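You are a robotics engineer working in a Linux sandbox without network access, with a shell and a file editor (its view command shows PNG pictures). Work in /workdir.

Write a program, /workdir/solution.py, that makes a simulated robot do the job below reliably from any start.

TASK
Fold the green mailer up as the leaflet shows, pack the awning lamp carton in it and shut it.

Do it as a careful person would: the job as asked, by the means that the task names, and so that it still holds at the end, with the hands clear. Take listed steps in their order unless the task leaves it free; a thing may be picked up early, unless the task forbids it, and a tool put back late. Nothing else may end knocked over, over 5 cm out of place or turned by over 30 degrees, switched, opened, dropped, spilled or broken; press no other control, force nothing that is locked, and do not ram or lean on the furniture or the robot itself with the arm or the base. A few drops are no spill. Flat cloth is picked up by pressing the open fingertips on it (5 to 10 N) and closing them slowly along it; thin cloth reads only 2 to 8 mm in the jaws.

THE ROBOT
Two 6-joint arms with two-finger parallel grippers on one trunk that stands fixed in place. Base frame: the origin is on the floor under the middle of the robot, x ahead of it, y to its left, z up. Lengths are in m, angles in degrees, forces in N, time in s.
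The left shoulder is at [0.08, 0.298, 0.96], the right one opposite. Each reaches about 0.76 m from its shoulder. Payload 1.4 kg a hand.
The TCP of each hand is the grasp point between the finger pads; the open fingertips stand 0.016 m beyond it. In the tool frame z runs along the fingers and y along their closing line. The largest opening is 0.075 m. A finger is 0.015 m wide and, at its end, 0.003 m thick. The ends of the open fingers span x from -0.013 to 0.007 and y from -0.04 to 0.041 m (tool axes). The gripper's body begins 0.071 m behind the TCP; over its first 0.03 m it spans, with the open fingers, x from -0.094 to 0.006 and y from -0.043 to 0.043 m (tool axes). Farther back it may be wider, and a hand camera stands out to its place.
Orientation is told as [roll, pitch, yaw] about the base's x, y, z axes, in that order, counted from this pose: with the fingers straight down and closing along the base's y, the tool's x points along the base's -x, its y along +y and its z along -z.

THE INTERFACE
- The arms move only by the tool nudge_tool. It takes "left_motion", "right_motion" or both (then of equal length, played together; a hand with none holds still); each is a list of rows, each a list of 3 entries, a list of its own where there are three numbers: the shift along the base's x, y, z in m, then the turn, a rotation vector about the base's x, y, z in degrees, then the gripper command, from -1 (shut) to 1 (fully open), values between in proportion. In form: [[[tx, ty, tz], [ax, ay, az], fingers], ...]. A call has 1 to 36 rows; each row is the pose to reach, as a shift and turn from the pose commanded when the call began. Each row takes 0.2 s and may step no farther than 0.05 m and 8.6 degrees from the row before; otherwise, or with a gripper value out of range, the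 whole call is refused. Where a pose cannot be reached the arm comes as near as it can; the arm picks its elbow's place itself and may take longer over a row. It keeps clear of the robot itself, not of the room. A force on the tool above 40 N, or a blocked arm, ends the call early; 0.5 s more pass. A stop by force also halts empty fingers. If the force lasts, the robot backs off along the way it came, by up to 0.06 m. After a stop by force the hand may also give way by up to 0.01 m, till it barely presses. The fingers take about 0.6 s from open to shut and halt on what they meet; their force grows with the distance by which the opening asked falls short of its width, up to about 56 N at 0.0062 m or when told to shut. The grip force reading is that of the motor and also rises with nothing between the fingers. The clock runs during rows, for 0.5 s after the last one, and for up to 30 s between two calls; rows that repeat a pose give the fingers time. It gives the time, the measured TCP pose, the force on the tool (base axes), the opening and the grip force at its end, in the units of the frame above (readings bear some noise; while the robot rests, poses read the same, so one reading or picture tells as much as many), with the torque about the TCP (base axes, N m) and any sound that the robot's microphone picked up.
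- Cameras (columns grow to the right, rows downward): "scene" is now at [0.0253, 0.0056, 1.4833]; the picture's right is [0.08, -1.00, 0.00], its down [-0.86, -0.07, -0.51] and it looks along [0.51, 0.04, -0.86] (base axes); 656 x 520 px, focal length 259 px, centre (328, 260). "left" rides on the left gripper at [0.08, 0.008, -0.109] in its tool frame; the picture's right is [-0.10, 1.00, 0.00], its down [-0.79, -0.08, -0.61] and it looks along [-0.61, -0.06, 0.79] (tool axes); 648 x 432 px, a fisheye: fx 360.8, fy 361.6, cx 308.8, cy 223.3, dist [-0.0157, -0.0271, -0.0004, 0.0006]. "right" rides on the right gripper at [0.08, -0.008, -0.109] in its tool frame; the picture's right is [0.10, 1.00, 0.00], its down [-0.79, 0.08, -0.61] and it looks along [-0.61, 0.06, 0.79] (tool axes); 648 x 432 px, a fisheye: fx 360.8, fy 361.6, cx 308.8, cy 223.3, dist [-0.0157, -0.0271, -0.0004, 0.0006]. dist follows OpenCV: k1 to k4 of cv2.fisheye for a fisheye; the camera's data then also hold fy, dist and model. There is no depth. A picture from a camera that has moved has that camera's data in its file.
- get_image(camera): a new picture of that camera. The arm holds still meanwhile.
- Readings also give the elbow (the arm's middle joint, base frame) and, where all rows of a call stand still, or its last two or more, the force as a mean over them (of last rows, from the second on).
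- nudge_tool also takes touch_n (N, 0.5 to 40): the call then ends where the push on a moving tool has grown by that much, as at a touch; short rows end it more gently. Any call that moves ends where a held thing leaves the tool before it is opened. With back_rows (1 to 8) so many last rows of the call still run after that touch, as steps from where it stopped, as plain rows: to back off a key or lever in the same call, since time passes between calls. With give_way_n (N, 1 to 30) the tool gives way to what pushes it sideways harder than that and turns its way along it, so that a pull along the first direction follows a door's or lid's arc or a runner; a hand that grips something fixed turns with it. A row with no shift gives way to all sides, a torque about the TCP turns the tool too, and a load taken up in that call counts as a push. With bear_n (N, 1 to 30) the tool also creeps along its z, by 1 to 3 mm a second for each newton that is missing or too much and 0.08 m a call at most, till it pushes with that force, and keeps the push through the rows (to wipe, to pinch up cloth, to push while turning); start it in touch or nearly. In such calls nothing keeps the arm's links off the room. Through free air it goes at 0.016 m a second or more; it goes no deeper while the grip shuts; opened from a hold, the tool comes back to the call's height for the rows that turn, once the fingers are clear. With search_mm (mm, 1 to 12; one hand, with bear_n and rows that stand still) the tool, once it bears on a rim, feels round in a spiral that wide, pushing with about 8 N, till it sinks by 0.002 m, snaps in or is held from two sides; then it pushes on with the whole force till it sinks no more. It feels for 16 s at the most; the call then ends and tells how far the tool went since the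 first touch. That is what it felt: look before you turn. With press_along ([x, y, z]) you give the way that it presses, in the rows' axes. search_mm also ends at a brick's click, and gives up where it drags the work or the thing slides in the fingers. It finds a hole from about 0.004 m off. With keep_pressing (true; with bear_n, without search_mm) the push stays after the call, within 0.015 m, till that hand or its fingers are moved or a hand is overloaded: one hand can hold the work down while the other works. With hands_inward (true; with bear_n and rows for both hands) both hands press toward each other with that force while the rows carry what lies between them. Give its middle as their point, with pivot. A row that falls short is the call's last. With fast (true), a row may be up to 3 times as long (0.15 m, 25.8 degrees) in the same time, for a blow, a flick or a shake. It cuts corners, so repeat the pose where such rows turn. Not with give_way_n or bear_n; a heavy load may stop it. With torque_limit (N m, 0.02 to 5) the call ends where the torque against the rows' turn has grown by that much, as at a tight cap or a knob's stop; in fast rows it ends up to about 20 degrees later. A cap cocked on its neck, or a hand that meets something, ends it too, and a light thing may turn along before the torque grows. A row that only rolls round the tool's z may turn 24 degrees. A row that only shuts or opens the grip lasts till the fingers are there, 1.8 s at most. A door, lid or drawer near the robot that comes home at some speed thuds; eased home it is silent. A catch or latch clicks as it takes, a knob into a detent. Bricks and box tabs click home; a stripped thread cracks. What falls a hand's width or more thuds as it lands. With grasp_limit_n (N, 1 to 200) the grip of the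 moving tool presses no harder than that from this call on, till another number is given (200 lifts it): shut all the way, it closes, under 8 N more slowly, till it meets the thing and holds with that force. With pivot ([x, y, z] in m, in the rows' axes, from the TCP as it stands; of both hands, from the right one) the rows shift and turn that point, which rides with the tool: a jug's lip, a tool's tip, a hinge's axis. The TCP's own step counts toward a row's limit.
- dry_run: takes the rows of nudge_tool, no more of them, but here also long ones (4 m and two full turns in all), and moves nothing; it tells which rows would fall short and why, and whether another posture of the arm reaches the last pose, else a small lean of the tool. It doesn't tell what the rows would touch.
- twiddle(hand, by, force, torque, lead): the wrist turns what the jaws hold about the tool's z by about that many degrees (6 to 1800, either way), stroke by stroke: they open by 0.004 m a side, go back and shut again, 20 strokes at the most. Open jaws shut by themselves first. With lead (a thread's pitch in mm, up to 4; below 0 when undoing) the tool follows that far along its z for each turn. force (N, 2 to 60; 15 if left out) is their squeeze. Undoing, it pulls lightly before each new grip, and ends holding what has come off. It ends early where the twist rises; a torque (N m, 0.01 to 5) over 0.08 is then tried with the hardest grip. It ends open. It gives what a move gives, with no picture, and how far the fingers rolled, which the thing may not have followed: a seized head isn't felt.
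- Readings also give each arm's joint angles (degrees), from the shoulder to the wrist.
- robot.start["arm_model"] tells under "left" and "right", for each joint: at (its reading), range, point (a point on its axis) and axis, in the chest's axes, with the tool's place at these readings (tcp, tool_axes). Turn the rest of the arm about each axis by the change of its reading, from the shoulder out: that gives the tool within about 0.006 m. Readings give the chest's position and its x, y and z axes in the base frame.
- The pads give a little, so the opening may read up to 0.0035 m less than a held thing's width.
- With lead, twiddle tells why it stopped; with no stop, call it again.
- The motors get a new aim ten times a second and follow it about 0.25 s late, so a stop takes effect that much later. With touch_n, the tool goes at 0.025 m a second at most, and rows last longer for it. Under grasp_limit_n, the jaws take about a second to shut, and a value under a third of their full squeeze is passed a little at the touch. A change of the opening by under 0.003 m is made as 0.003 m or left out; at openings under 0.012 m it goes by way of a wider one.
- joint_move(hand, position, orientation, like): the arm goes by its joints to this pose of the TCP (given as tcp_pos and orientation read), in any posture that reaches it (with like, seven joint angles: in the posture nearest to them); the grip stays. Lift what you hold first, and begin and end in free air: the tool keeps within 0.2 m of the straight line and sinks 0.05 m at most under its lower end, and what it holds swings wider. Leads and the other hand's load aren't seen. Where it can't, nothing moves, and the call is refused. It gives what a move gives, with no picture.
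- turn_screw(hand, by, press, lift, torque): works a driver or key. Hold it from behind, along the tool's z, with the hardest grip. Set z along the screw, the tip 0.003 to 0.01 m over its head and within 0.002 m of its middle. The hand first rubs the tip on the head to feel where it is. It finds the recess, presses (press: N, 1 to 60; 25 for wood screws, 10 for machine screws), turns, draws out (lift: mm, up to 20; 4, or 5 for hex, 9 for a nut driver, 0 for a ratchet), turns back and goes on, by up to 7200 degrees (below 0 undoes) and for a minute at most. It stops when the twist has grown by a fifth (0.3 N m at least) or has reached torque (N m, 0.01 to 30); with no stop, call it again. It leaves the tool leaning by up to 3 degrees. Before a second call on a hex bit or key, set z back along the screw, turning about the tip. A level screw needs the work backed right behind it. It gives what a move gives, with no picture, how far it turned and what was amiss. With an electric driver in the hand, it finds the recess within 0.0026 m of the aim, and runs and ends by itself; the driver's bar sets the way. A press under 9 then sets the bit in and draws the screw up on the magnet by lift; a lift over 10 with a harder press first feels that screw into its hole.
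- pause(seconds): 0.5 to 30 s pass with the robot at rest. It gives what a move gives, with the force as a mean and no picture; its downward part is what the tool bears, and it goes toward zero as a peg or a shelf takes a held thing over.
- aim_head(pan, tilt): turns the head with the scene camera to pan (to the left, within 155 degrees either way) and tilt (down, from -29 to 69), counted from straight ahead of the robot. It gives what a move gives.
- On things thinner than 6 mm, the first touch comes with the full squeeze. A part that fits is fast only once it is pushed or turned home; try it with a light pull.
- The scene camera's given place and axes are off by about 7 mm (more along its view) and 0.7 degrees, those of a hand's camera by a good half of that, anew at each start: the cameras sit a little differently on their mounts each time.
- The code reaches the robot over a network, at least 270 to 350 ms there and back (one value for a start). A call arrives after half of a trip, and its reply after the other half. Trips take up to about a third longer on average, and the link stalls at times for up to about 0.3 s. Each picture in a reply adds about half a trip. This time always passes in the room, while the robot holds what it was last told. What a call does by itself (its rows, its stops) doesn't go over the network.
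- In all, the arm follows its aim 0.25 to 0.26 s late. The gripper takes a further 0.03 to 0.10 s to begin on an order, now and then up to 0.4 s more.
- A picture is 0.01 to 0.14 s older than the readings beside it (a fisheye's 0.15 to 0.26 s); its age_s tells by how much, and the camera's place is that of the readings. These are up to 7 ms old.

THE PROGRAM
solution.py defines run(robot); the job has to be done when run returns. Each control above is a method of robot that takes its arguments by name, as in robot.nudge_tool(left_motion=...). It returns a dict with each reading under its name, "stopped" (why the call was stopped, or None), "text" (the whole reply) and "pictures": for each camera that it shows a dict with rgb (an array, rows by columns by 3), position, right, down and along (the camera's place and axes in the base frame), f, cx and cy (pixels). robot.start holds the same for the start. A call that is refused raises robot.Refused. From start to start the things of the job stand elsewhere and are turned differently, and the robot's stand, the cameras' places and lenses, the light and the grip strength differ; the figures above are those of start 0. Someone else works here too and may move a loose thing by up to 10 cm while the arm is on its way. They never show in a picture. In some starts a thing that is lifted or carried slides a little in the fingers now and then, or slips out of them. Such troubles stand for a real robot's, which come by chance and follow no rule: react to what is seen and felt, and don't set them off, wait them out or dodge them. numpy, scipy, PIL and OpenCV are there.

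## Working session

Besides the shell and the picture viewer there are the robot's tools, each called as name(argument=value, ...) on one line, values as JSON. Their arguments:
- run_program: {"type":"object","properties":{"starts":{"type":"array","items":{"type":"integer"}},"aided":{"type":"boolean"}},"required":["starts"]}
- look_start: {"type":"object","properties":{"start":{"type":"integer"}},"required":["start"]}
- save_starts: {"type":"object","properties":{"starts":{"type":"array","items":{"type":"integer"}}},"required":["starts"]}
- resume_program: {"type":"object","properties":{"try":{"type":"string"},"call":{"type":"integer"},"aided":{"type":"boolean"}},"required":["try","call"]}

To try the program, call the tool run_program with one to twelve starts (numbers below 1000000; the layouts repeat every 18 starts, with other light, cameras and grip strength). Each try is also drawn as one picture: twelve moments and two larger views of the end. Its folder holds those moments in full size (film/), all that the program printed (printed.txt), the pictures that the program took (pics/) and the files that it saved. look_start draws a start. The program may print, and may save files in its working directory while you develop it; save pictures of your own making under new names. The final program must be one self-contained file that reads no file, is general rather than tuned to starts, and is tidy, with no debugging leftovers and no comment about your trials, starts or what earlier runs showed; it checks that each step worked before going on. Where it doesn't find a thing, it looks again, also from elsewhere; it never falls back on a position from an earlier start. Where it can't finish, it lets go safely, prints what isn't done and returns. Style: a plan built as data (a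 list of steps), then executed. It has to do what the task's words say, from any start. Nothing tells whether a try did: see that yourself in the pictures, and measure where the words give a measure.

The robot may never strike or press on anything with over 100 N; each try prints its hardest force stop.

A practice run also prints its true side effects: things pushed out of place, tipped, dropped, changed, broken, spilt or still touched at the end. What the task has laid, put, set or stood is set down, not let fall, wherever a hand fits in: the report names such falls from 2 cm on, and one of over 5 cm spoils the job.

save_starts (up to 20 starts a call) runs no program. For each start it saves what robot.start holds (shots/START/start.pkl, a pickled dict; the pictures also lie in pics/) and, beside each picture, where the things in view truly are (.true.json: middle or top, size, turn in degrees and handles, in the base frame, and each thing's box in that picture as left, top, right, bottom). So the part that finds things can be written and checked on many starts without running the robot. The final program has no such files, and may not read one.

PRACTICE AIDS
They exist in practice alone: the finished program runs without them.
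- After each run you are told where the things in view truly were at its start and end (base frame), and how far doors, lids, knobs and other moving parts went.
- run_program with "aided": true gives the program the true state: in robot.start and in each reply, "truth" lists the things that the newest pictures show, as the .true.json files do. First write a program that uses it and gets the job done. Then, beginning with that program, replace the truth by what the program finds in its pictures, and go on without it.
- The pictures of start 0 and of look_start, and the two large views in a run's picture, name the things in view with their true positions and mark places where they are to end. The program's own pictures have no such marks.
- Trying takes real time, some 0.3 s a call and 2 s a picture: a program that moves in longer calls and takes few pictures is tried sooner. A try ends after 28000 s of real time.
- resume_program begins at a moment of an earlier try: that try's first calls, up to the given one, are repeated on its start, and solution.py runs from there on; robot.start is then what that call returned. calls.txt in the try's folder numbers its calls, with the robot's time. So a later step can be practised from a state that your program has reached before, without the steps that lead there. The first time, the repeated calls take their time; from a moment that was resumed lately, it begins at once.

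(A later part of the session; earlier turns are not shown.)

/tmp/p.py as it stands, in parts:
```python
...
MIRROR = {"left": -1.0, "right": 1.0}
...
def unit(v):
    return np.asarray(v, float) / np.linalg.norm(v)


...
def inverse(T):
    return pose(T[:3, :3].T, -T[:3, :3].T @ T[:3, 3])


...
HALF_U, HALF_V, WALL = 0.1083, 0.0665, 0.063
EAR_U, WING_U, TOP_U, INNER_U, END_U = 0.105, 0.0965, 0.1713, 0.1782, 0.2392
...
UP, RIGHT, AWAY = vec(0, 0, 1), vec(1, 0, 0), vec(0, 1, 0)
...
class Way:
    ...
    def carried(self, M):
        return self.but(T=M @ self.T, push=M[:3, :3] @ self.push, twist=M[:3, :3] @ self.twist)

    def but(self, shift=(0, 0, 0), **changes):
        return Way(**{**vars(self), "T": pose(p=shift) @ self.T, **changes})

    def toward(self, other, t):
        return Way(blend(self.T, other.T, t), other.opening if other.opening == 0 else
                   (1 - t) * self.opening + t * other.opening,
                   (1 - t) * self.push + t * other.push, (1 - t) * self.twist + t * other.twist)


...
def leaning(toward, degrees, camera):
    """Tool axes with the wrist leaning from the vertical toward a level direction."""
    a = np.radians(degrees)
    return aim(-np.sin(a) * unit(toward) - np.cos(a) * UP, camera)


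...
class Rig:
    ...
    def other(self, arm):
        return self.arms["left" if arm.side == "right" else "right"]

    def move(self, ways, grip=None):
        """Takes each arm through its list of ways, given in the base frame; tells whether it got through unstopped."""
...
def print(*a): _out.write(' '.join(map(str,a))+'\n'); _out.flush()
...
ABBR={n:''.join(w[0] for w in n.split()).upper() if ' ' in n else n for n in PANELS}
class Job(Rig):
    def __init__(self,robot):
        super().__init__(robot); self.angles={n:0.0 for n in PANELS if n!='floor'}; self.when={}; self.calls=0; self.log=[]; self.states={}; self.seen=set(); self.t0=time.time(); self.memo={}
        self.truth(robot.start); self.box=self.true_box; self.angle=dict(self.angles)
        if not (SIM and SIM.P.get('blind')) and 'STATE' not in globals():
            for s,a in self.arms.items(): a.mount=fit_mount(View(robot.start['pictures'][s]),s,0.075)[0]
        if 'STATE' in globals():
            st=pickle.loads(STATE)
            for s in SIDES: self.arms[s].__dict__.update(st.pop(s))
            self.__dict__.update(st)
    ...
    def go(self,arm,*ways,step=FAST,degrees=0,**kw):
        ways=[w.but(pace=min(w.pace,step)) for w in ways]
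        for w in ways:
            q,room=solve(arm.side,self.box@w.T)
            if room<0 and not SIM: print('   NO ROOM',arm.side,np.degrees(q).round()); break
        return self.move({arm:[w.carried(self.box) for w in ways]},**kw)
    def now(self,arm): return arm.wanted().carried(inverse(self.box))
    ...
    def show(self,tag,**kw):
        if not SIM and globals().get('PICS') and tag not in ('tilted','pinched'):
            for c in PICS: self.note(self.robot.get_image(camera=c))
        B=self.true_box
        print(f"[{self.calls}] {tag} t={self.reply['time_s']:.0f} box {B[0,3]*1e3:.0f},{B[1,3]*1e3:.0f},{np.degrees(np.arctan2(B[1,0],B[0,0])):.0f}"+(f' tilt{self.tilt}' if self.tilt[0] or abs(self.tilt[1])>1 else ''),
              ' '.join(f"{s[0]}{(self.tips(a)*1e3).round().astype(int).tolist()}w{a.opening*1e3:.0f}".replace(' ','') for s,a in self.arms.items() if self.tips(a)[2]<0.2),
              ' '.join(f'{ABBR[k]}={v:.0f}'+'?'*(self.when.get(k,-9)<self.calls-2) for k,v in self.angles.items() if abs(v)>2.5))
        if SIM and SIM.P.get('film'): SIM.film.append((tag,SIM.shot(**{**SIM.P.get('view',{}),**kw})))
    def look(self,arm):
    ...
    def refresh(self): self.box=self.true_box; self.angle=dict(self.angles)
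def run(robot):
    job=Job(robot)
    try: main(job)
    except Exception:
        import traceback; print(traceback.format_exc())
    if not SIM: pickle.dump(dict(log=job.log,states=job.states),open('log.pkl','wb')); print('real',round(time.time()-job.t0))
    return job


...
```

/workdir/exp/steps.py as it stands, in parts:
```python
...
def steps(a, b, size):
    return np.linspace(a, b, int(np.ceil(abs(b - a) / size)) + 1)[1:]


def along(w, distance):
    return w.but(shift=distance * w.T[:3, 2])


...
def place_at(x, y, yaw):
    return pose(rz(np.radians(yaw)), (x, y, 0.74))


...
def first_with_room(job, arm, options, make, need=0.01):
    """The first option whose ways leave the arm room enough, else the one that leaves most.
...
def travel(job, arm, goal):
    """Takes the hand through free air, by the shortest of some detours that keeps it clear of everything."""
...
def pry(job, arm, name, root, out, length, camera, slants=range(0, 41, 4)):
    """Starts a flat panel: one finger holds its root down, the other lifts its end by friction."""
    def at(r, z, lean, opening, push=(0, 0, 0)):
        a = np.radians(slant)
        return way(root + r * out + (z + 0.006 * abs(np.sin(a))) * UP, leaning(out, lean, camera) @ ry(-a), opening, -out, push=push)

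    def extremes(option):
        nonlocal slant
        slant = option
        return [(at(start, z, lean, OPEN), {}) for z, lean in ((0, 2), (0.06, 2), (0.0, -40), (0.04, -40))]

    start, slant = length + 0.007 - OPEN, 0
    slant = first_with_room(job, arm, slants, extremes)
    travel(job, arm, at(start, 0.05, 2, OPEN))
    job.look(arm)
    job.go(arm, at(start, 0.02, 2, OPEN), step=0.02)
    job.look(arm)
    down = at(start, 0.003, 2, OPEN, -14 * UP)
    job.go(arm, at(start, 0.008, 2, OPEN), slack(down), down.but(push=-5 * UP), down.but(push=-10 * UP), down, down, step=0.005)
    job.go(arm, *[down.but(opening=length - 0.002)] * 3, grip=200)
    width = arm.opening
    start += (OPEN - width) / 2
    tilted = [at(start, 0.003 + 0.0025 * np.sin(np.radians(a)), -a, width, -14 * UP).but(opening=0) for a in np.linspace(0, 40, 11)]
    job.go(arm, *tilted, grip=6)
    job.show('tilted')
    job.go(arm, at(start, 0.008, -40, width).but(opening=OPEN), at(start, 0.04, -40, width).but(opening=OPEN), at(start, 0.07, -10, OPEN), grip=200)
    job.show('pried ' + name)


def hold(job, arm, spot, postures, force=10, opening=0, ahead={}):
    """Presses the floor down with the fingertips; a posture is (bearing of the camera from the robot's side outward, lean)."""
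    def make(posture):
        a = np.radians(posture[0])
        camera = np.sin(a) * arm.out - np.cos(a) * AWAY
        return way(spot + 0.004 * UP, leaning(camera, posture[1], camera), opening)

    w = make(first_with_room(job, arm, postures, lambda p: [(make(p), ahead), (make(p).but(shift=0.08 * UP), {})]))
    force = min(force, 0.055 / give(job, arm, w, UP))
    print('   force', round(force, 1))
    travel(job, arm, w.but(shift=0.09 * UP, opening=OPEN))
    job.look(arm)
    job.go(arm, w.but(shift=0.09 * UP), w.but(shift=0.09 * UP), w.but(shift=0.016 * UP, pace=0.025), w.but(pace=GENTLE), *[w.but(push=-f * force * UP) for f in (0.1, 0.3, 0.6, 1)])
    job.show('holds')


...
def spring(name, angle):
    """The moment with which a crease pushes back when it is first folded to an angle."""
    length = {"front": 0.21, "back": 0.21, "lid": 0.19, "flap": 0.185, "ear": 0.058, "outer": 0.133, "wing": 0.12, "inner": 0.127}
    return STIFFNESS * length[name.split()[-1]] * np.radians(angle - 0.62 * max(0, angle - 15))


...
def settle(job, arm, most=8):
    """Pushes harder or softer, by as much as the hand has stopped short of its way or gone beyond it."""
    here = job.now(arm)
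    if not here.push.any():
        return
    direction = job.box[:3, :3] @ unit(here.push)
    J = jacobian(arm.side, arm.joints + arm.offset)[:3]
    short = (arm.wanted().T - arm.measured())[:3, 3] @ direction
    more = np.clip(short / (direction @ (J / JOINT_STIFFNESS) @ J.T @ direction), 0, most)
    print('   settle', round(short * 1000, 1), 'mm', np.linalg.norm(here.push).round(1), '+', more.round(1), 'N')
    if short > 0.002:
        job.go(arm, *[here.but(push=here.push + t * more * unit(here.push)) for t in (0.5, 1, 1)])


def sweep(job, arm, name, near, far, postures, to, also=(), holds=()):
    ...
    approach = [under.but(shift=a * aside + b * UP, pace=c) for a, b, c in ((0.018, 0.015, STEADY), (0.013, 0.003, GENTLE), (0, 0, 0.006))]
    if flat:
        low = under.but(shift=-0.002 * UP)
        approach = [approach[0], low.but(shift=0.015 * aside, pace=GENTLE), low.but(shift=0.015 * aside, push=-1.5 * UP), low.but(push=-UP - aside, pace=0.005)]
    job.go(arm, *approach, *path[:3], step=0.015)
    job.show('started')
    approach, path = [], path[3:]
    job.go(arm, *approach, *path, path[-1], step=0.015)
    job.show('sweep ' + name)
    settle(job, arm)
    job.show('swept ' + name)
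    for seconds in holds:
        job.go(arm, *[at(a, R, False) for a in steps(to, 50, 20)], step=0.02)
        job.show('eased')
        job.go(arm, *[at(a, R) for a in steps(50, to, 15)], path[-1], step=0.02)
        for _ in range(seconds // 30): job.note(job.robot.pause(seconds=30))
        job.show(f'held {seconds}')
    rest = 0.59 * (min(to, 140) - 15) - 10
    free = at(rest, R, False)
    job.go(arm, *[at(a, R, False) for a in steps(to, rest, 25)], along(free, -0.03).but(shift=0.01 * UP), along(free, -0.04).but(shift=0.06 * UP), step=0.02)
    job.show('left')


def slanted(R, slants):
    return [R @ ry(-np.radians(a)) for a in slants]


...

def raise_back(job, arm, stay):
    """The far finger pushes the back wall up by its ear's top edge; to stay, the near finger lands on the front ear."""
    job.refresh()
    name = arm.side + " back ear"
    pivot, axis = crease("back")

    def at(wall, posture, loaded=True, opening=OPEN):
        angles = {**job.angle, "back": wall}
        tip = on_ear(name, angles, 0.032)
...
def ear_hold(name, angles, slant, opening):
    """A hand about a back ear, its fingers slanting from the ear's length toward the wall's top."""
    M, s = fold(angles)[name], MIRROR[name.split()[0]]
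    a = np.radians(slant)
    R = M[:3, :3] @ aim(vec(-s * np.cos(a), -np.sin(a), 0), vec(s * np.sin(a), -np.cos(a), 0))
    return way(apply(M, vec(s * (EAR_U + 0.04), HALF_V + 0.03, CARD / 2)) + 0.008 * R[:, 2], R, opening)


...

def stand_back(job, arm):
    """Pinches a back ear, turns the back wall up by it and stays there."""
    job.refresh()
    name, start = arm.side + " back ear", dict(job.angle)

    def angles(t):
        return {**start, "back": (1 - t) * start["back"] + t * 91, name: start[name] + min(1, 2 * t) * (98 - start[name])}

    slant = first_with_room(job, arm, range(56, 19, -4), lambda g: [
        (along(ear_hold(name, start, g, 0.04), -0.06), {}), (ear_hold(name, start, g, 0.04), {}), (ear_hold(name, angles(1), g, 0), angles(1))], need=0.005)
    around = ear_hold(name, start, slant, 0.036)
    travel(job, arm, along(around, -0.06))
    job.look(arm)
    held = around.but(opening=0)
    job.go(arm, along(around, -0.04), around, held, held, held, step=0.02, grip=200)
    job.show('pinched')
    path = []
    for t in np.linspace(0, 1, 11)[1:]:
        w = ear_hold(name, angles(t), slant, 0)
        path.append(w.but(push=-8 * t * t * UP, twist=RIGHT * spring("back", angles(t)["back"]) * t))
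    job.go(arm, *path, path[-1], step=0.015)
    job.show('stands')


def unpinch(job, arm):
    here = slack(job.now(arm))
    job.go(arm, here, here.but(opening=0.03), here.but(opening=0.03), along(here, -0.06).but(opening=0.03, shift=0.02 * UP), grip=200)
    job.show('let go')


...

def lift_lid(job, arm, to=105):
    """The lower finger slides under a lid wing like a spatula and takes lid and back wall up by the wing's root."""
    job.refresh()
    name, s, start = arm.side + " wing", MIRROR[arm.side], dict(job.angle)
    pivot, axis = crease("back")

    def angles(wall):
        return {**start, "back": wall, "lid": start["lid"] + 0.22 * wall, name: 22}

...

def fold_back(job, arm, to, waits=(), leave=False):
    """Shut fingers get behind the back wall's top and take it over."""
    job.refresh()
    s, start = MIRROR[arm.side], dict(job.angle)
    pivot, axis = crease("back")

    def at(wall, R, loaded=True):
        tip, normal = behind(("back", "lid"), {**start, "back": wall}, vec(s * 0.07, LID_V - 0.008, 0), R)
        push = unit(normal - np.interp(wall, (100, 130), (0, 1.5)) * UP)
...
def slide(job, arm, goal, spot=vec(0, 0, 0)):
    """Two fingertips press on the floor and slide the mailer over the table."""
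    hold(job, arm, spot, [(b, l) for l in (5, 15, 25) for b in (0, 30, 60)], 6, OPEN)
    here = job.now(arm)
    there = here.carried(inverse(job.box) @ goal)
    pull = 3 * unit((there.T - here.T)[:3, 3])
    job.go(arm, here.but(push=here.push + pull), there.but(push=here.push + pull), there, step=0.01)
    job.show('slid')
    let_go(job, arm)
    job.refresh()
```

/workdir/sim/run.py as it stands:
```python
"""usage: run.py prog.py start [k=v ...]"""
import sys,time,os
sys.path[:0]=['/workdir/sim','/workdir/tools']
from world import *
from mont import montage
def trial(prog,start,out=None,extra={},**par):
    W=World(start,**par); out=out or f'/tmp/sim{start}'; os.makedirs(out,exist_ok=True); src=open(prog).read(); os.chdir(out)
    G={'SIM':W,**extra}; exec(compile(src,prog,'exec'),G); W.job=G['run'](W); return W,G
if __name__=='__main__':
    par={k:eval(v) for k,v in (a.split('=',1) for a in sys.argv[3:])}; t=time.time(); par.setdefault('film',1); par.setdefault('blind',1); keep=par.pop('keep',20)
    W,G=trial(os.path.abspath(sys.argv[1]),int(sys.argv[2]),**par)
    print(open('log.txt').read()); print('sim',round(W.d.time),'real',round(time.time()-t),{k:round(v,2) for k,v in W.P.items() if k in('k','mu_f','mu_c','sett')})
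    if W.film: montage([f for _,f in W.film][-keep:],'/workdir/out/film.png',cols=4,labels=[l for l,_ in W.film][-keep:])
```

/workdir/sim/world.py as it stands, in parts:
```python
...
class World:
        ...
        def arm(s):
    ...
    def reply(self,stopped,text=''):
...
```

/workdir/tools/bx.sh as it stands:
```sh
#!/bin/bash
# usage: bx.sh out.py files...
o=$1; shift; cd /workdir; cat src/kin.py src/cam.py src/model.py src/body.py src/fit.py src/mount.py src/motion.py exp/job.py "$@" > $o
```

```bash
cd /workdir; cp exp/steps.py exp/steps_old6.py; python3 - <<'E'
s=open('exp/steps.py').read()
def cut(name):
    global s
    a=s.index('def '+name+'('); b=s.find('\ndef ',a+5); s=s[:a]+(s[b+1:] if b>0 else '')
for n in ('on_ear','raise_back','drag','lift_lid','fold_back','stand_back'): cut(n)
s=s.rstrip()+'''


def rest_after(angle):
    return 0.59 * max(0, angle - 15)


def raise_back(job, arm, stay):
    """Pinches a back ear and turns the back wall up by it; to stay, presses the ear down on the floor."""
    job.refresh()
    name, start = arm.side + " back ear", dict(job.angle)

    def angles(t, option):
        return {**start, "back": (1 - t) * start["back"] + t * option[0], name: start[name] + min(1, 2 * t) * (option[1] - start[name])}

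    def at(t, option):
        return ear_hold(name, angles(t, option), option[2], 0)

    options = [(wall, ear, slant) for wall in ((91,) if stay else (91, 80, 70, 60, 50)) for ear in ((98,) if stay else (90, 60, 35)) for slant in range(56, -9, -8)]
    option = first_with_room(job, arm, options, lambda o: [
        (along(at(0, o), -0.06).but(opening=0.04), {}), (at(0, o).but(opening=0.04), {}), (at(1, o), angles(1, o))], need=0.005)
    print('   stroke', option)
    around = at(0, option).but(opening=0.036)
    travel(job, arm, along(around, -0.06))
    job.look(arm)
    held = around.but(opening=0)
    job.go(arm, along(around, -0.04), around, held, held, held, step=0.02, grip=200 if stay else 25)
    job.show('pinched')
    path = []
    for t in np.linspace(0, 1, 11)[1:]:
        moment = spring("back", angles(t, option)["back"]) * min(1, 3 * t)
        path.append(at(t, option).but(push=-8 * stay * t * t * UP, twist=RIGHT * moment))
    job.go(arm, *path, path[-1], step=0.015)
    job.show('stands')
    if not stay:
        rest = max(0, (rest_after(option[0]) - start["back"]) / (option[0] - start["back"]))
        job.go(arm, *[at(t, option) for t in steps(1, rest, 0.15)], step=0.015)
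        unpinch(job, arm)
'''
s=s.replace("rest = 0.59 * (min(to, 140) - 15) - 10","rest = rest_after(to) - 10")
open('exp/steps.py','w').write(s)
E
cat > exp/m2.py <<'E'
def plan(job):
    s='left'; L=job.arms[s]; R=job.other(L); o=L.out; m=MIRROR[s]; t=R.side
    across=[(b,l) for l in (25,35,45) for b in (90,70,50,30)]
    def flap(a): g=MIRROR[a.side]; return (sweep,a,a.side+' outer',(g*0.158,-0.03),(g*0.238,-0.03),slanted(leaning(a.out,40,-AWAY),range(8,41,4)),92,(a.side+' top',a.side+' inner'))
    def front_ear(a): g=MIRROR[a.side]; return (sweep,a,a.side+' front ear',(g*0.148,-0.1),(g*0.166,-0.1),[leaning(a.out,l,a.out) for l in (25,15,5)],160)
    def pry_flap(a): return (pry,a,a.side+' inner',a.out*INNER_U,a.out,0.061,-AWAY,range(12,41,4))
    return [(park,R),
      (pry,L,s+' back ear',o*EAR_U+0.093*AWAY,o,0.0624,-AWAY),
      (hold,R,-0.05*o-0.015*AWAY,across),
      (sweep,L,s+' back ear',(m*0.147,0.093),(m*0.1665,0.093),slanted(leaning(o,40,-AWAY),range(0,41,4)),168),
      (raise_back,L,False),(raise_back,L,False),(let_go,R),(park,R),
      (slide,L,place_at(0.39,np.clip(job.box[1,3],0.12,0.16),-90)),
      (pry,L,'front',0.04*o-HALF_V*AWAY,-AWAY,0.0629,-o,(0,)), pry_flap(L),
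      (hold,R,-0.06*o+0.02*AWAY,across),
      (sweep,L,'front',(m*0.04,-0.109),(m*0.04,-0.1285),[leaning(-AWAY,l,-o) for l in (35,25,15,10,5)],168),
      front_ear(L), flap(L), (let_go,R),(park,L), pry_flap(R), (park,R),
      (hold,L,0.06*o-0.0*AWAY,[(0,8),(0,15),(90,15),(90,25)]),
      front_ear(R),
      (sweep,R,t+' back ear',(-m*0.147,0.105),(-m*0.1665,0.105),slanted(leaning(-o,45,-AWAY),range(20,41,4)),160),
      flap(R),(raise_back,R,True),(let_go,L),(roll,L),
      (unpinch,R),(park,R),(hold,L,0.06*o-0.0*AWAY,[(0,8)]),(roll,R)]
def main(job):
    P=plan(job); a,b=globals().get('RANGE',(0,99))
    for k,(f,*args) in list(enumerate(P))[a:b]:
        print('==',k,f.__name__,args[0].side); f(job,*args)
E
tools/bx.sh /tmp/p.py exp/steps.py exp/m2.py
(python3 sim/run.py /tmp/p.py 14 keep=1 > /tmp/a1.txt 2>&1 &  python3 sim/run.py /tmp/p.py 7 keep=1 > /tmp/a2.txt 2>&1; wait); grep -v "^   look" /tmp/a1.txt | cut -c1-150 | head -42; grep -v "^   look" /tmp/a2.txt | cut -c1-190 | sed 's/ t=[0-9]* box//'
```

```text
== 0 park right
== 1 pry left
[8] tilted t=14 box 248,164,-89 l[-129,93,24]w59 LBE=41
[9] pried left back ear t=16 box 248,161,-89 l[-147,93,77]w75 LBE=16
== 2 hold right
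   force 10
[12] holds t=24 box 248,161,-89 l[-147,93,77]w75 r[50,-16,6]w0 LBE=17
== 3 sweep left
[15] started t=33 box 248,161,-89 l[-145,93,18]w0 r[50,-16,6]w0 LBE=36
[16] sweep left back ear t=38 box 248,161,-89 l[-67,93,12]w0 r[50,-15,6]w0 LBE=169
   settle -0.0 mm 1.9 + 0.0 N
[16] swept left back ear t=38 box 248,161,-89 l[-67,93,12]w0 r[50,-15,6]w0 LBE=169
[17] left t=40 box 248,161,-89 l[-142,93,133]w0 r[49,-15,6]w0 LBE=93
== 4 raise_back left
   option 76 of 135 0.019
   stroke (70, 35, 24)
[20] pinched t=47 box 248,161,-89 l[-103,93,35]w2 r[49,-15,6]w0 LBE=94
[21] stands t=51 box 249,161,-90 l[-133,57,33]w2 r[49,-15,6]w0 back=70 lid=-3 LBE=35
[23] let go t=56 box 249,161,-90 l[-175,79,96]w30 r[49,-16,6]w0 back=27 lid=-4 LBE=51
== 5 raise_back left
   option 20 of 135 0.006
   stroke (91, 35, 40)
[26] pinched t=61 box 249,161,-90 l[-126,77,37]w2 r[49,-16,6]w0 back=26 lid=-4 LBE=52
[27] stands t=64 box 250,162,-90 l[-134,46,26]w2 r[48,-16,6]w0 back=91 LBE=35
[29] let go t=69 box 250,161,-90 l[-165,72,105]w30 r[46,-14,6]w0 back=41 lid=-3 LBE=51
== 6 let_go right
== 7 park right
== 8 slide left
   option 2 of 9 0.021
   force 6
[34] holds t=83 box 250,161,-90 l[0,-1,4]w75 back=40 lid=-3 LBE=53
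[35] slid t=87 box 346,168,-95 l[1,27,5]w75 back=40 lid=-3 LBE=53
== 9 pry left
[44] tilted t=108 box 345,168,-95 l[-39,-91,24]w59 front=41 back=41 lid=-3 LBE=53
[45] pried front t=110 box 341,169,-94 l[-42,-99,77]w75 front=15 back=40 lid=-3 LBE=53
== 10 pry left
[52] tilted t=124 box 341,170,-94 l[-201,-1,24]w56 front=15 back=40 lid=-3 LBE=53 LI=40
[53] pried left inner t=126 box 340,174,-94 l[-211,1,78]w75 front=14 back=40 lid=-4 LBE=53 LI=15
== 11 hold right
   force 9.9
[56] holds t=134 box 340,174,-94 l[-210,1,78]w75 r[60,19,6]w0 front=15 back=40 lid=-3 LBE=53 LI=14
== 12 sweep left
== 0 park right
== 1 pry left
[8] tilted 347,200,-88 l[-129,93,24]w59 LBE=42
[9] pried left back ear 346,198,-88 l[-146,92,76]w75 LBE=15
== 2 hold right
   force 9.4
[12] holds 346,198,-88 l[-145,92,77]w75 r[49,-15,6]w0 LBE=16
== 3 sweep left
[15] started 346,198,-88 l[-148,93,18]w0 r[49,-15,6]w0 LBE=34
[16] sweep left back ear 346,197,-88 l[-67,93,13]w0 r[49,-15,6]w0 LBE=167
   settle 1.3 mm 1.9 + 0.5 N
[16] swept left back ear 346,197,-88 l[-67,93,13]w0 r[49,-15,6]w0 LBE=167
[17] left 346,197,-88 l[-141,93,133]w0 r[49,-15,6]w0 LBE=88
== 4 raise_back left
   option 87 of 135 0.032
   stroke (60, 90, 8)
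[20] pinched 346,197,-88 l[-106,95,34]w2 r[49,-14,6]w0 LBE=88
[21] stands 346,198,-88 l[-105,56,44]w2 r[49,-14,6]w0 back=56 lid=-3 LBE=90
[23] let go 345,198,-88 l[-106,62,120]w30 r[49,-14,6]w0 back=16 lid=-4 LBE=88
== 5 raise_back left
   option 30 of 135 0.009
   stroke (80, 90, 32)
[26] pinched 345,198,-88 l[-106,82,41]w2 r[49,-14,6]w0 back=16 lid=-4 LBE=88
[27] stands 345,198,-88 l[-105,42,36]w2 r[49,-14,6]w0 back=75 lid=-3 LBE=90
[29] let go 345,198,-88 l[-106,61,123]w30 r[49,-14,6]w0 back=28 lid=-4 LBE=88
== 6 let_go right
== 7 park right
== 8 slide left
   force 6
[34] holds 345,198,-88 l[0,0,4]w75 back=27 lid=-4 LBE=87
[35] slid 368,174,-86 l[3,4,5]w75 back=27 lid=-4 LBE=87
== 9 pry left
[43] tilted 366,173,-86 l[-40,-91,24]w59 front=41 back=27 lid=-4 LBE=86
[44] pried front 367,173,-87 l[-40,-104,77]w75 front=15 back=27 lid=-4 LBE=87
== 10 pry left
   option 1 of 8 0.011
[51] tilted 367,175,-87 l[-203,-1,27]w51 front=15 back=26 lid=-4 LBE=86 LT=4 LI=36
[52] pried left inner 367,177,-87 l[-211,-2,77]w75 front=16 back=27 lid=-4 LBE=88 LI=12
== 11 hold right
   force 9.6
[55] holds 367,177,-87 l[-211,-2,77]w75 r[59,20,6]w0 front=15 back=27 lid=-4 LBE=87 LI=12
== 12 sweep left
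   option 4 of 5 -0.003
   TEXT 58 out of reach, approached as far as the arm can: row 1 (left: the arm would meet the robot's body) 
[58] started 367,177,-87 l[-37,-129,6]w0 r[59,20,6]w0 front=15 back=27 lid=-4 LBE=86 LI=12
[59] sweep front 371,178,-88 l[-35,-30,18]w0 r[60,18,6]w0 front=158 back=27 lid=-4 LFE=-69 LBE=86 LI=11 RFE=-69
   settle 5.8 mm 6.9 + 5.7 N
[60] swept front 371,178,-88 l[-35,-29,15]w0 r[60,18,6]w0 front=163 back=27 lid=-4 LFE=-80 LBE=86 LI=12 RFE=-80
[61] left 371,178,-88 l[-34,-92,142]w0 r[60,18,6]w0 front=85 back=27 lid=-4 LFE=-38 LBE=86 LI=12 RFE=-38
== 13 sweep left
[64] started 371,179,-88 l[-140,-102,32]w0 r[60,18,6]w0 front=84 back=27 lid=-4 LFE=-27 LBE=86 LI=12 RFE=-37
[65] sweep left front ear 371,178,-88 l[-72,-53,35]w0 r[60,18,6]w0 front=83 back=27 lid=-4 LFE=161 LBE=86 LI=12 RFE=-37
   settle -1.9 mm 1.8 + 0.0 N
[65] swept left front ear 371,178,-88 l[-72,-53,35]w0 r[60,18,6]w0 front=83 back=27 lid=-4 LFE=161 LBE=86 LI=12 RFE=-37
[66] left 371,178,-88 l[-146,-32,134]w0 r[59,18,6]w0 front=84 back=27 lid=-4 LFE=85 LBE=86 LI=12 RFE=-37
== 14 sweep left
[69] started 371,178,-88 l[-215,-27,14]w0 r[59,18,6]w0 front=84 back=27 lid=-4 LFE=83 LBE=86 LT=11 LI=25 RFE=-37
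[70] sweep left outer 372,174,-88 l[-101,-25,71]w0 r[57,17,6]w0 front=84 back=26 lid=-4 LFE=90 LBE=101 LO=89 LT=64 LI=16 RFE=-37
   settle -11.3 mm 2.3 + 0.0 N
[70] swept left outer 372,174,-88 l[-101,-25,71]w0 r[57,17,6]w0 front=84 back=26 lid=-4 LFE=90 LBE=101 LO=89 LT=64 LI=16 RFE=-37
[71] left 372,174,-88 l[-204,-34,96]w0 r[56,17,6]w0 front=84 back=28 lid=-4 LFE=84 LBE=86 LO=22 LT=41 LI=13 RFE=-37
== 15 let_go right
== 16 park left
== 17 pry right
   option 3 of 8 0.021
[80] tilted 371,171,-87 r[201,0,25]w57 front=84 back=27 lid=-4 LFE=83 LBE=86 LO=23 LT=40 LI=12 RFE=-37 RI=40
[81] pried right inner 380,175,-88 tilt(27, 30) r[217,-8,79]w75 front=84 back=29 lid=-3 LFE=83 LBE=86 LO=23 LT=40 LI=12 RFE=-37 RI=15
== 18 park right
== 19 hold left
   force 10
   TEXT 85 stopped in row 10 (left hand): force 42 N, lag 0.049
[85] holds 379,121,-88 l[-105,-18,47]w2 front=92 back=28 lid=-4 LFE=89 LBE=86 LO=24 LT=40 LI=12 RFE=-37 RI=16
== 20 sweep right
   TEXT 88 out of reach, approached as far as the arm can: row 7 (right: the arm would meet the robot's body) 
[88] started 260,104,-141 l[-153,-32,50]w1 r[98,8,70]w0 front=89 back=27 lid=-4 LFE=36 LBE=87 LO=3 LT=40 LI=12 RFE=-37 RI=15
   TEXT 89 out of reach, approached as far as the arm can: row 1 (right: the arm would meet the robot's body) 
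[89] sweep right front ear 256,105,-142 tilt(1, 1) l[-156,-31,50]w2 r[95,13,70]w0 front=89 back=27 lid=-4 LFE=35 LBE=87 LO=3 LT=40 LI=12 RFE=-37 RI=15
   settle 46.7 mm 1.8 + 8.0 N
   TEXT 90 out of reach, approached as far as the arm can: row 1 (right: the arm would meet the robot's body) 
[90] swept right front ear 255,106,-143 tilt(1, 1) l[-156,-31,50]w1 r[94,15,70]w0 front=89 back=27 lid=-4 LFE=35 LBE=87 LO=3 LT=40 LI=12 RFE=-37 RI=15
   TEXT 91 out of reach, approached as far as the arm can: row 1 (right: the arm would meet the robot's body) 
[91] left 252,106,-143 tilt(1, 1) l[-157,-32,50]w1 r[136,7,132]w0 front=88 back=27 lid=-4 LFE=34 LBE=87 LO=3 LT=40 LI=12 RFE=-37 RI=15
== 21 sweep right
   option 0 of 6 -0.09
   travel spare 0.0 [np.float64(0.003), np.float64(-0.09)]
   TEXT 92 out of reach, approached as far as the arm can: row 3 (right: the arm would meet the robot's body) 
   TEXT 94 out of reach, approached as far as the arm can: row 1 (right: the arm would meet the robot's body) 
[94] started 247,108,-145 tilt(1, 1) l[-159,-33,50]w2 r[136,22,128]w0 front=88 back=27 lid=-4 LFE=32 LBE=86 LO=3 LT=40 LI=12 RFE=-37 RI=16
   TEXT 95 out of reach, approached as far as the arm can: row 1 (right: the arm would meet the robot's body) 
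[95] sweep right back ear 243,109,-147 tilt(1, 2) l[-161,-35,50]w1 r[132,30,128]w0 front=88 back=27 lid=-4 LFE=30 LBE=86 LO=3 LT=40 LI=12 RFE=-37 RI=16
   settle 135.4 mm 1.9 + 8.0 N
   TEXT 96 out of reach, approached as far as the arm can: row 1 (right: the arm would meet the robot's body) 
[96] swept right back ear 242,109,-148 tilt(1, 2) l[-161,-35,50]w2 r[132,31,128]w0 front=88 back=27 lid=-4 LFE=30 LBE=86 LO=3 LT=40 LI=12 RFE=-37 RI=15
   TEXT 97 out of reach, approached as far as the arm can: row 1 (right: out of reach [  73.   20.   60. -103.   43.  118.]) 
[97] left 238,111,-149 tilt(2, 2) l[-163,-36,50]w2 r[151,100,124]w0 front=88 back=27 lid=-4 LFE=28 LBE=86 LO=3 LT=40 LI=12 RFE=-37 RI=16
== 22 sweep right
   option 2 of 9 -0.121
   travel spare 0.0 [np.float64(-0.006), np.float64(-0.121)]
   TEXT 98 out of reach, approached as far as the arm can: row 2 (right: the arm would meet the robot's body) 
   TEXT 99 out of reach, approached as far as the arm can: row 1 (right: the arm would meet the robot's body) 
   TEXT 100 out of reach, approached as far as the arm can: row 1 (right: the arm would meet the robot's body) 
   TEXT 102 out of reach, approached as far as the arm can: row 1 (right: the arm would meet the robot's body) 
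[102] started 234,111,-147 tilt(1, 1) l[-169,-27,49]w0 r[152,96,125]w0 front=80 back=27 lid=-4 LFE=40 LBE=86 LO=11 LT=40 LI=12 RFE=-37 RI=16
   TEXT 103 out of reach, approached as far as the arm can: row 1 (right: the arm would meet the robot's body) 
[103] sweep right outer 242,125,-153 l[-151,-37,49]w0 r[225,47,7]w0 front=80 back=27 lid=-4 LFE=46 LBE=86 LO=13 LT=40 LI=12 RFE=-37 RT=-8 RI=8
   settle 80.4 mm 2.3 + 8.0 N
   TEXT 104 out of reach, approached as far as the arm can: row 1 (right: the arm would meet the robot's body) 
[104] swept right outer 242,125,-153 l[-151,-37,49]w0 r[225,45,7]w0 front=80 back=27 lid=-4 LFE=47 LBE=86 LO=13 LT=40 LI=12 RFE=-37 RT=-8 RI=8
   TEXT 105 out of reach, approached as far as the arm can: row 1 (right: the arm would meet the robot's body) 
[105] left 242,127,-154 tilt(1, 1) l[-150,-38,49]w0 r[190,9,139]w0 front=80 back=27 lid=-4 LFE=48 LBE=86 LO=13 LT=40 LI=12 RFE=-37 RI=16
== 23 raise_back right
   option 0 of 9 -0.144
   stroke (91, 98, 56)
   travel spare 0.0 [np.float64(-0.0), np.float64(-0.144)]
   TEXT 106 out of reach, approached as far as the arm can: row 6 (right: the arm would meet the robot's body) 
   TEXT 107 out of reach, approached as far as the arm can: row 1 (right: the arm would meet the robot's body) stopped in row 12 (right hand): force 48 N, lag 0.031
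   TEXT 109 out of reach, approached as far as the arm can: row 1 (right: the arm would meet the robot's body) 
[109] pinched 243,127,-154 l[-148,-38,49]w0 r[151,56,14]w0 front=80 back=27 lid=-4 LFE=49 LBE=86 LO=13 LT=40 LI=12 RFE=-36 RI=16
   TEXT 110 out of reach, approached as far as the arm can: row 1 (right: the arm would meet the robot's body) 
[110] stands 243,127,-154 l[-148,-38,49]w0 r[151,56,14]w0 front=80 back=27 lid=-4 LFE=49 LBE=86 LO=14 LT=40 LI=12 RFE=-37 RI=16
== 24 let_go left
   TEXT 111 out of reach, approached as far as the arm can: row 1 (right: the arm would meet the robot's body) 
== 25 roll left
   option 3 of 7 0.012
   travel spare -0.005 [np.float64(0.054), np.float64(-0.014)]
   TEXT 112 out of reach, approached as far as the arm can: row 1 (right: the arm would meet the robot's body) 
   TEXT 114 out of reach, approached as far as the arm can: row 1 (right: the arm would meet the robot's body) 
[114] over 244,119,-156 tilt(3, 3) l[-150,-51,49]w53 r[146,54,14]w0 front=83 back=27 lid=-4 LFE=61 LBE=86 LO=16 LT=40 LI=12 RFE=-37 RI=16
   TEXT 115 out of reach, approached as far as the arm can: row 1 (right: the arm would meet the robot's body) 
[115] half 244,119,-156 l[-150,-51,49]w39 r[146,54,14]w0 front=82 back=27 lid=-4 LFE=58 LBE=86 LO=16 LT=40 LI=12 RFE=-37 RI=16
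   TEXT 116 out of reach, approached as far as the arm can: row 1 (right: the arm would meet the robot's body) 
[116] squeezed 244,119,-156 l[-150,-51,49]w0 r[146,54,14]w0 front=82 back=27 lid=-4 LFE=57 LBE=86 LO=16 LT=40 LI=12 RFE=-37 RI=16
   TEXT 117 out of reach, approached as far as the arm can: row 1 (right: the arm would meet the robot's body) 
[117] rolled 244,119,-156 l[-150,-51,49]w35 r[146,54,14]w0 front=82 back=27 lid=-4 LFE=57 LBE=86 LO=16 LT=40 LI=12 RFE=-37 RI=16
== 26 unpinch right
   TEXT 118 out of reach, approached as far as the arm can: row 1 (right: the arm would meet the robot's body) 
[118] let go 244,119,-156 l[-150,-51,49]w35 r[146,54,14]w30 front=82 back=27 lid=-4 LFE=56 LBE=86 LO=15 LT=40 LI=12 RFE=-37 RI=16
== 27 park right
   travel spare 0.0 [np.float64(-0.034), np.float64(0.038)]
   TEXT 119 out of reach, approached as far as the arm can: row 1 (right: the arm would meet the robot's body) 
== 28 hold left
   force 10
   TEXT 122 out of reach, approached as far as the arm can: row 6 (left: the arm would meet the robot's body) 
[122] holds 187,84,-141 tilt(26, 29) l[-60,-1,44]w0 front=82 back=28 lid=-3 LFE=56 LBE=86 LO=15 LT=40 LI=12 RFE=-37 RI=16
== 29 roll right
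   option 4 of 7 -0.116
   travel spare -0.006 [np.float64(0.038), np.float64(-0.1)]
   TEXT 123 out of reach, approached as far as the arm can: row 1 (left: the arm would meet the robot's body) 
   TEXT 124 out of reach, approached as far as the arm can: row 1 (left: the arm would meet the robot's body) 
   TEXT 126 out of reach, approached as far as the arm can: row 1 (right: out of reach [ 137.   39.   34.  -42.   29. -119.]) stopped in row 8 (right hand): force 56 N, lag 0.022
[126] over 186,86,-141 tilt(23, 26) l[-60,0,44]w0 r[244,-24,22]w60 front=81 back=27 lid=-4 LFE=54 LBE=86 LO=15 LT=40 LI=12 RFE=-37 RT=-3 RI=13
   TEXT 127 out of reach, approached as far as the arm can: row 1 (right: the arm would meet the robot's body) 
[127] half 231,70,-116 tilt(26, 29) l[-44,-15,45]w0 r[167,-139,40]w38 front=81 back=28 lid=-3 LFE=52 LBE=86 LO=14 LT=40 LI=12 RFE=-37 RO=8 RT=-12 RI=-7
   TEXT 128 out of reach, approached as far as the arm can: row 1 (right: the arm would meet the robot's body) 
[128] squeezed 231,70,-116 tilt(26, 29) l[-44,-15,45]w0 r[167,-139,40]w0 front=81 back=28 lid=-3 LFE=52 LBE=86 LO=14 LT=40 LI=12 RFE=-37 RO=8 RT=-12 RI=-7
   TEXT 129 out of reach, approached as far as the arm can: row 1 (right: the arm would meet the robot's body) 
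[129] rolled 231,70,-116 tilt(26, 29) l[-44,-15,45]w0 r[167,-139,40]w35 front=81 back=28 lid=-3 LFE=52 LBE=86 LO=14 LT=40 LI=12 RFE=-37 RO=8 RT=-12 RI=-7

sim 400 real 38 {'k': 1.18, 'mu_f': 0.97, 'mu_c': 0.57, 'sett': 0.57}
```

```bash
cd /workdir; python3 - <<'E'
s=open('exp/job.py').read()
s=s.replace("        return self.move({arm:[w.carried(self.box) for w in ways]},**kw)","        self.expect(self.move({arm:[w.carried(self.box) for w in ways]},**kw),'stopped')\n    def expect(self,ok,what):\n        if not ok: raise Failed(what)")
s=s.replace("class Job(Rig):","class Failed(Exception): pass\nclass Job(Rig):")
s=s.replace("    except Exception:\n","    except Failed as e: job.show('FAILED '+str(e))\n    except Exception:\n")
s=s.replace("""              ' '.join(f'{ABBR[k]}={v:.0f}'+'?'*(self.when.get(k,-9)<self.calls-2) for k,v in self.angles.items() if abs(v)>2.5))""","""              ' '.join(f'{ABBR[k]}={v:.0f}' for k,v in self.angles.items() if abs(v-self.shown.get(k,0))>2.5))
        self.shown={k:v if abs(v-self.shown.get(k,0))>2.5 else self.shown.get(k,0) for k,v in self.angles.items()}""")
s=s.replace("self.memo={}\n","self.memo={}; self.shown={}\n")
s=s.replace("""f"[{self.calls}] {tag} t={self.reply['time_s']:.0f} box {B[0,3]*1e3:.0f}""","""f"[{self.calls}] {tag} {self.reply['time_s']:.0f}s @{B[0,3]*1e3:.0f}""")
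open('exp/job.py','w').write(s)
s=open('exp/steps.py').read()
s=s.replace("    job.show('pried ' + name)\n","    job.show('pried')\n    job.expect(job.angles[name] > 8, 'pry')\n")
s=s.replace("    job.show('pinched')\n    path = []","    job.show('pinched')\n    job.expect(0.0005 < arm.opening < 0.006, 'pinch')\n    path = []")
s=s.replace("job.show('sweep ' + name)","job.show('sweep')").replace("    job.show('swept ' + name)\n","    job.show('swept')\n")
s=s.replace("""    print('   settle', round(short * 1000, 1), 'mm', np.linalg.norm(here.push).round(1), '+', more.round(1), 'N')
    if short > 0.002:
""","""    if short > 0.002:
        print('   settle', round(short * 1000, 1), 'mm', np.linalg.norm(here.push).round(1), '+', more.round(1), 'N')
""")
s=s.replace("    print('   force', round(force, 1))\n","")
s=s.replace("""    there = here.carried(inverse(job.box) @ goal)
    pull = 3 * unit((there.T - here.T)[:3, 3])
    job.go(arm, here.but(push=here.push + pull), there.but(push=here.push + pull), there, step=0.01)
    job.show('slid')
""","""    there = here.carried(inverse(job.box) @ goal)
    pull = 3 * unit((there.T - here.T)[:3, 3])
    job.go(arm, here.but(push=here.push + pull), here.toward(there, 0.5).but(push=here.push + pull), step=0.008)
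    job.show('half')
    job.go(arm, there.but(push=here.push + pull), there, step=0.008)
    job.show('slid')
""")
open('exp/steps.py','w').write(s)
E
cat > exp/x5.py <<'E'
PICS=('scene',)
def main(job):
    P=plan(job); L=job.arms['left']; R=job.arms['right']; o=L.out; m=-1; across=P[2][3]
    spots={14:(.248,.164),13:(.307,.184),7:(.347,.2),3:(.388,.231),0:(.394,.272),17:(.394,.292),2:(.342,.139),9:(.292,.256)}
    st=min(spots,key=lambda k:np.hypot(*(job.box[:2,3]-spots[k])))
    def do(*ks):
        for k in ks:
            f,*args=P[k] if isinstance(k,int) else k; print('==',k if isinstance(k,int) else '',f.__name__,args[0].side); f(job,*args)
    if st==14: do(0,(slide,L,place_at(0.39,0.164,-89)),(park,L))
    if st==13: do(0,1,2,3,4,5,6,7,(slide,L,place_at(0.39,0.16,-90)),(park,L))
    if st==7: do(0,10,(hold,R,-0.06*o+0.0*AWAY,across),14,25,(park,L),(let_go,R))
    if st==3: do(0,(slide,L,place_at(0.388,0.16,-95)),9,10,11,12,13,14,25,(park,L),(let_go,R))
    if st==0: do(0,(slide,L,place_at(0.39,0.2,-85)),9,11,(*P[12][:-1],140,(),(30,90)),(let_go,R))
    if st==2: do(0,(pry,R,'right back ear',-o*EAR_U+0.093*AWAY,-o,0.0624,-AWAY),(park,R),(hold,L,0.04*o-0.02*AWAY,[(0,8),(90,15),(90,25)]),
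        (sweep,R,'right back ear',(0.147,0.093),(0.1665,0.093),slanted(leaning(-o,40,-AWAY),range(0,41,4)),168),(raise_back,R,False),(raise_back,R,True),(let_go,L),(unpinch,R))
E
tools/bx.sh /tmp/p.py exp/steps.py exp/m2.py exp/x5.py
cat > tools/par.sh <<'E'
#!/bin/bash
# usage: par.sh prog "opts" starts...
p=$1; o=$2; shift; shift; echo "$@" | tr ' ' '\n' | xargs -P2 -I{} sh -c "python3 /workdir/sim/run.py $p {} $o > /tmp/o{}.txt 2>&1"
for s in "$@"; do echo "#### $s"; grep -v "^   look\|^$" /tmp/o$s.txt | cut -c1-${W:-170} | tail -${N:-200}; done
E
chmod +x tools/par.sh; tools/par.sh /tmp/p.py film=0 3 0 7 2
```

```text
#### 3
== 0 park right
==  slide left
[4] holds 8s @388,231,-101 l[1,0,4]w75 
[5] half 10s @388,206,-99 l[9,1,4]w75 
[6] slid 12s @386,183,-97 l[17,2,4]w75 
== 9 pry left
[14] tilted 29s @385,183,-97 l[-40,-91,24]w59 front=41
[15] pried 32s @389,182,-97 l[-40,-109,76]w75 front=15
== 10 pry left
[22] tilted 45s @389,184,-97 l[-202,-1,24]w56 LI=40
[23] pried 48s @389,193,-98 l[-206,-2,77]w75 LI=15
== 11 hold right
[26] holds 56s @389,193,-98 l[-206,-2,77]w75 r[60,19,6]w0 
== 12 sweep left
   option 3 of 5 0.013
[29] started 65s @389,193,-98 l[-39,-127,9]w0 r[60,19,6]w0 front=20
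[30] sweep 70s @392,193,-99 l[-38,-27,15]w0 r[59,19,6]w0 front=163 LFE=-84 RFE=-84
[30] swept 70s @392,193,-99 l[-38,-27,15]w0 r[59,19,6]w0 
[31] left 73s @392,194,-99 l[-38,-92,141]w0 r[59,19,6]w0 front=87 LFE=-41 RFE=-41
== 13 sweep left
   option 1 of 3 0.007
[34] started 83s @392,194,-99 l[-138,-100,32]w0 r[59,19,6]w0 LFE=-30
[35] sweep 90s @392,193,-99 l[-67,-66,34]w0 r[58,19,6]w0 front=100 LFE=8
[35] swept 90s @392,193,-99 l[-67,-66,34]w0 r[58,19,6]w0 
[36] left 92s @400,196,-103 l[-135,-48,137]w0 r[58,18,6]w0 front=88 LFE=3
== 14 sweep left
   option 1 of 9 0.006
[39] started 101s @399,196,-103 l[-206,-29,8]w0 r[58,18,6]w0 LT=14 LI=30
[40] sweep 104s @399,195,-102 l[-105,-32,52]w0 r[58,18,6]w0 LT=38
[40] swept 104s @399,195,-102 l[-105,-32,52]w0 r[58,18,6]w0 
[41] left 107s @399,195,-102 l[-199,-37,97]w0 r[58,18,6]w0 LT=35 LI=27
== 25 roll left
[44] over 115s @399,195,-102 l[-91,-30,56]w52 r[58,18,6]w0 LT=38 LI=32
[45] half 117s @399,195,-102 l[-94,-28,36]w39 r[58,18,6]w0 
[46] squeezed 120s @399,195,-102 l[-109,-29,22]w0 r[58,18,6]w0 
[47] rolled 122s @399,195,-102 l[-109,-27,92]w35 r[58,18,6]w0 
==  park left
==  let_go right
sim 127 real 20 {'k': 0.85, 'mu_f': 0.77, 'mu_c': 0.57, 'sett': 0.58}
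#### 0
== 0 park right
==  slide left
[4] holds 8s @394,272,-82 l[0,-1,4]w75 
[5] half 10s @391,241,-81 l[4,0,4]w75 
[6] slid 12s @388,214,-80 l[9,0,4]w75 
== 9 pry left
[14] tilted 30s @386,213,-80 l[-40,-91,24]w59 front=41
[15] pried 32s @387,213,-80 l[-40,-104,77]w75 front=15
== 11 hold right
   option 2 of 12 0.019
[18] holds 40s @387,213,-80 l[-40,-104,77]w75 r[60,19,6]w0 
==  sweep left
   option 4 of 5 0.005
[21] started 47s @388,214,-81 l[-39,-129,5]w0 r[59,20,6]w0 
   TEXT 22 out of reach, approached as far as the arm can: row 7 (the arm would meet the other arm) 
[22] sweep 51s @392,215,-82 l[-37,-97,43]w0 r[59,19,6]w0 front=64
   settle 43.5 mm 5.9 + 8.0 N
   TEXT 23 out of reach, approached as far as the arm can: row 1 (the arm would meet the other arm) 
[23] swept 52s @392,215,-82 l[-37,-96,43]w0 r[59,19,6]w0 
   TEXT 24 out of reach, approached as far as the arm can: row 1 (the arm would meet the other arm) 
[24] eased 55s @392,216,-83 l[-34,-123,17]w0 r[59,19,6]w0 front=31
   TEXT 25 out of reach, approached as far as the arm can: row 3 (the arm would meet the other arm) 
[26] held 30 88s @395,216,-83 l[-33,-107,37]w0 r[58,17,6]w0 front=53
   TEXT 27 out of reach, approached as far as the arm can: row 1 (the arm would meet the other arm) 
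[27] eased 90s @396,216,-83 l[-31,-124,18]w0 r[58,17,6]w0 front=30
   TEXT 28 out of reach, approached as far as the arm can: row 3 (the arm would meet the other arm) 
[31] held 90 184s @402,218,-85 l[-29,-111,37]w0 r[57,12,6]w0 front=49
   TEXT 32 out of reach, approached as far as the arm can: row 1 (the arm would meet the other arm) 
[32] left 186s @402,218,-85 l[-28,-121,133]w0 r[57,12,6]w0 front=29
==  let_go right
   TEXT 33 out of reach, approached as far as the arm can: row 6 (right: out of reach [ 52.  72. -74. -22.  -5. -10.]) 
sim 189 real 37 {'k': 1.18, 'mu_f': 0.78, 'mu_c': 0.46, 'sett': 0.56}
#### 7
== 0 park right
== 10 pry left
[8] tilted 15s @346,202,-88 l[-201,-1,24]w57 LI=40
[9] pried 18s @344,210,-88 l[-206,0,76]w75 LI=14
==  hold right
[12] holds 26s @344,210,-88 l[-206,0,77]w75 r[59,-1,6]w0 
== 14 sweep left
[15] started 34s @344,209,-88 l[-217,-26,9]w0 r[59,-1,6]w0 LT=6 LI=26
[16] sweep 37s @344,209,-88 l[-99,-26,68]w0 r[58,-1,6]w0 LO=86 LT=82
[16] swept 37s @344,209,-88 l[-99,-26,68]w0 r[58,-1,6]w0 
[17] left 40s @344,209,-88 l[-199,-35,99]w0 r[58,0,6]w0 LO=16 LT=49 LI=16
== 25 roll left
[20] over 47s @344,209,-88 l[-91,-30,57]w53 r[58,0,6]w0 LO=39 LT=88 LI=56
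[21] half 49s @344,209,-88 l[-96,-31,35]w39 r[58,0,6]w0 LO=31 LT=92 LI=65
[22] squeezed 52s @344,209,-88 l[-106,-33,21]w0 r[58,0,6]w0 LO=18 LI=79
[23] rolled 54s @344,209,-88 l[-104,-35,88]w35 r[58,0,6]w0 LO=32 LT=57 LI=45
==  park left
   travel spare 0.0 [np.float64(0.002), np.float64(0.038)]
==  let_go right
sim 59 real 7 {'k': 1.18, 'mu_f': 0.97, 'mu_c': 0.57, 'sett': 0.57}
#### 2
== 0 park right
==  pry right
   option 10 of 11 -0.013
   TEXT 6 stopped in row 8 (right hand): force 9 N, lag 0.081
[6] FAILED stopped 10s @342,139,-78 l[-89,1,193]w75 r[137,92,6]w75 
sim 10 real 1 {'k': 0.96, 'mu_f': 0.79, 'mu_c': 0.57, 'sett': 0.56}
```

```bash
cd /workdir; python3 - <<'E'
s=open('exp/x5.py').read()
a=s.index("    if st==7:")
s=s[:a]+'''    if st==7: do(0,1,2,3,4,5,4,6,7)
    if st==3: do(0,(slide,L,place_at(0.388,0.14,-95)),9,10,11,12,13,14,25,(park,L),(let_go,R))
    if st==0: do(0,(slide,L,place_at(0.39,0.13,-93)),9,(hold,R,-0.07*o+0.03*AWAY,[(90,40),(90,50)]),(*P[12][:-1],135,(),(30,90)),(let_go,R))
'''
open('exp/x5.py','w').write(s)
E
tools/bx.sh /tmp/p.py exp/steps.py exp/m2.py exp/x5.py; N=22 tools/par.sh /tmp/p.py film=0 0 13; cp /tmp/p.py solution.py
```

```text
#### 0
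[6] slid 14s @383,156,-79 l[22,4,4]w75 
== 9 pry left
   option 0 of 1 -0.012
   travel spare 0.0 [np.float64(0.084), np.float64(-0.012)]
[14] tilted 30s @381,156,-79 l[-39,-91,24]w59 front=41
[15] pried 32s @383,156,-79 l[-40,-105,77]w75 front=14
==  hold right
[18] holds 43s @383,156,-79 l[-40,-105,77]w75 r[70,30,7]w0 
==  sweep left
   option 3 of 5 -0.048
   travel spare 0.0 [np.float64(-0.001), np.float64(-0.048)]
[21] started 50s @384,157,-79 l[-34,-131,6]w0 r[69,30,7]w0 
[22] sweep 54s @396,164,-85 l[-31,-70,30]w0 r[69,29,7]w0 front=91
   settle 6.9 mm 5.7 + 3.4 N
[23] swept 55s @398,165,-86 l[-32,-69,28]w0 r[69,29,7]w0 
[24] eased 58s @401,167,-88 l[-12,-139,19]w0 r[69,28,7]w0 front=44
[26] held 30 91s @412,170,-92 l[-17,-77,31]w0 r[70,24,7]w0 front=84
[27] eased 92s @412,170,-92 l[2,-150,19]w0 r[69,23,7]w0 front=44
[31] held 90 186s @424,171,-95 l[-12,-86,32]w0 r[70,15,7]w0 front=76
[32] left 189s @424,171,-95 l[11,-158,129]w0 r[70,15,7]w0 front=43
==  let_go right
sim 191 real 36 {'k': 1.18, 'mu_f': 0.78, 'mu_c': 0.46, 'sett': 0.56}
#### 13
[16] swept 37s @307,180,-85 l[-67,94,14]w0 r[50,-16,6]w0 
[17] left 40s @307,180,-85 l[-142,93,133]w0 r[50,-16,6]w0 LBE=88
== 4 raise_back left
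   option 68 of 135 0.009
   stroke (70, 60, 16)
[20] pinched 47s @307,180,-85 l[-106,94,34]w2 r[50,-16,6]w0 
[21] stands 51s @307,180,-85 l[-121,51,38]w2 r[50,-16,6]w0 back=68 LBE=60
[23] let go 55s @307,180,-85 l[-147,61,109]w30 r[50,-16,6]w0 back=25 lid=-4 LBE=76
== 5 raise_back left
   option 10 of 135 0.005
   stroke (91, 60, 48)
[26] pinched 62s @307,180,-85 l[-113,75,43]w2 r[50,-16,6]w0 
[27] stands 65s @308,180,-85 l[-122,37,26]w2 r[49,-16,6]w0 back=89 lid=-1 LBE=60
[29] let go 70s @308,180,-86 l[-135,65,116]w30 r[49,-16,6]w0 back=37 LBE=76
== 6 let_go right
== 7 park right
==  slide left
[34] holds 83s @308,180,-86 l[0,-1,4]w75 lid=-4
[35] half 85s @333,173,-85 l[2,4,4]w75 
[36] slid 88s @362,165,-85 l[4,9,4]w75 
==  park left
sim 92 real 8 {'k': 1.32, 'mu_f': 0.96, 'mu_c': 0.57, 'sett': 0.57}
```

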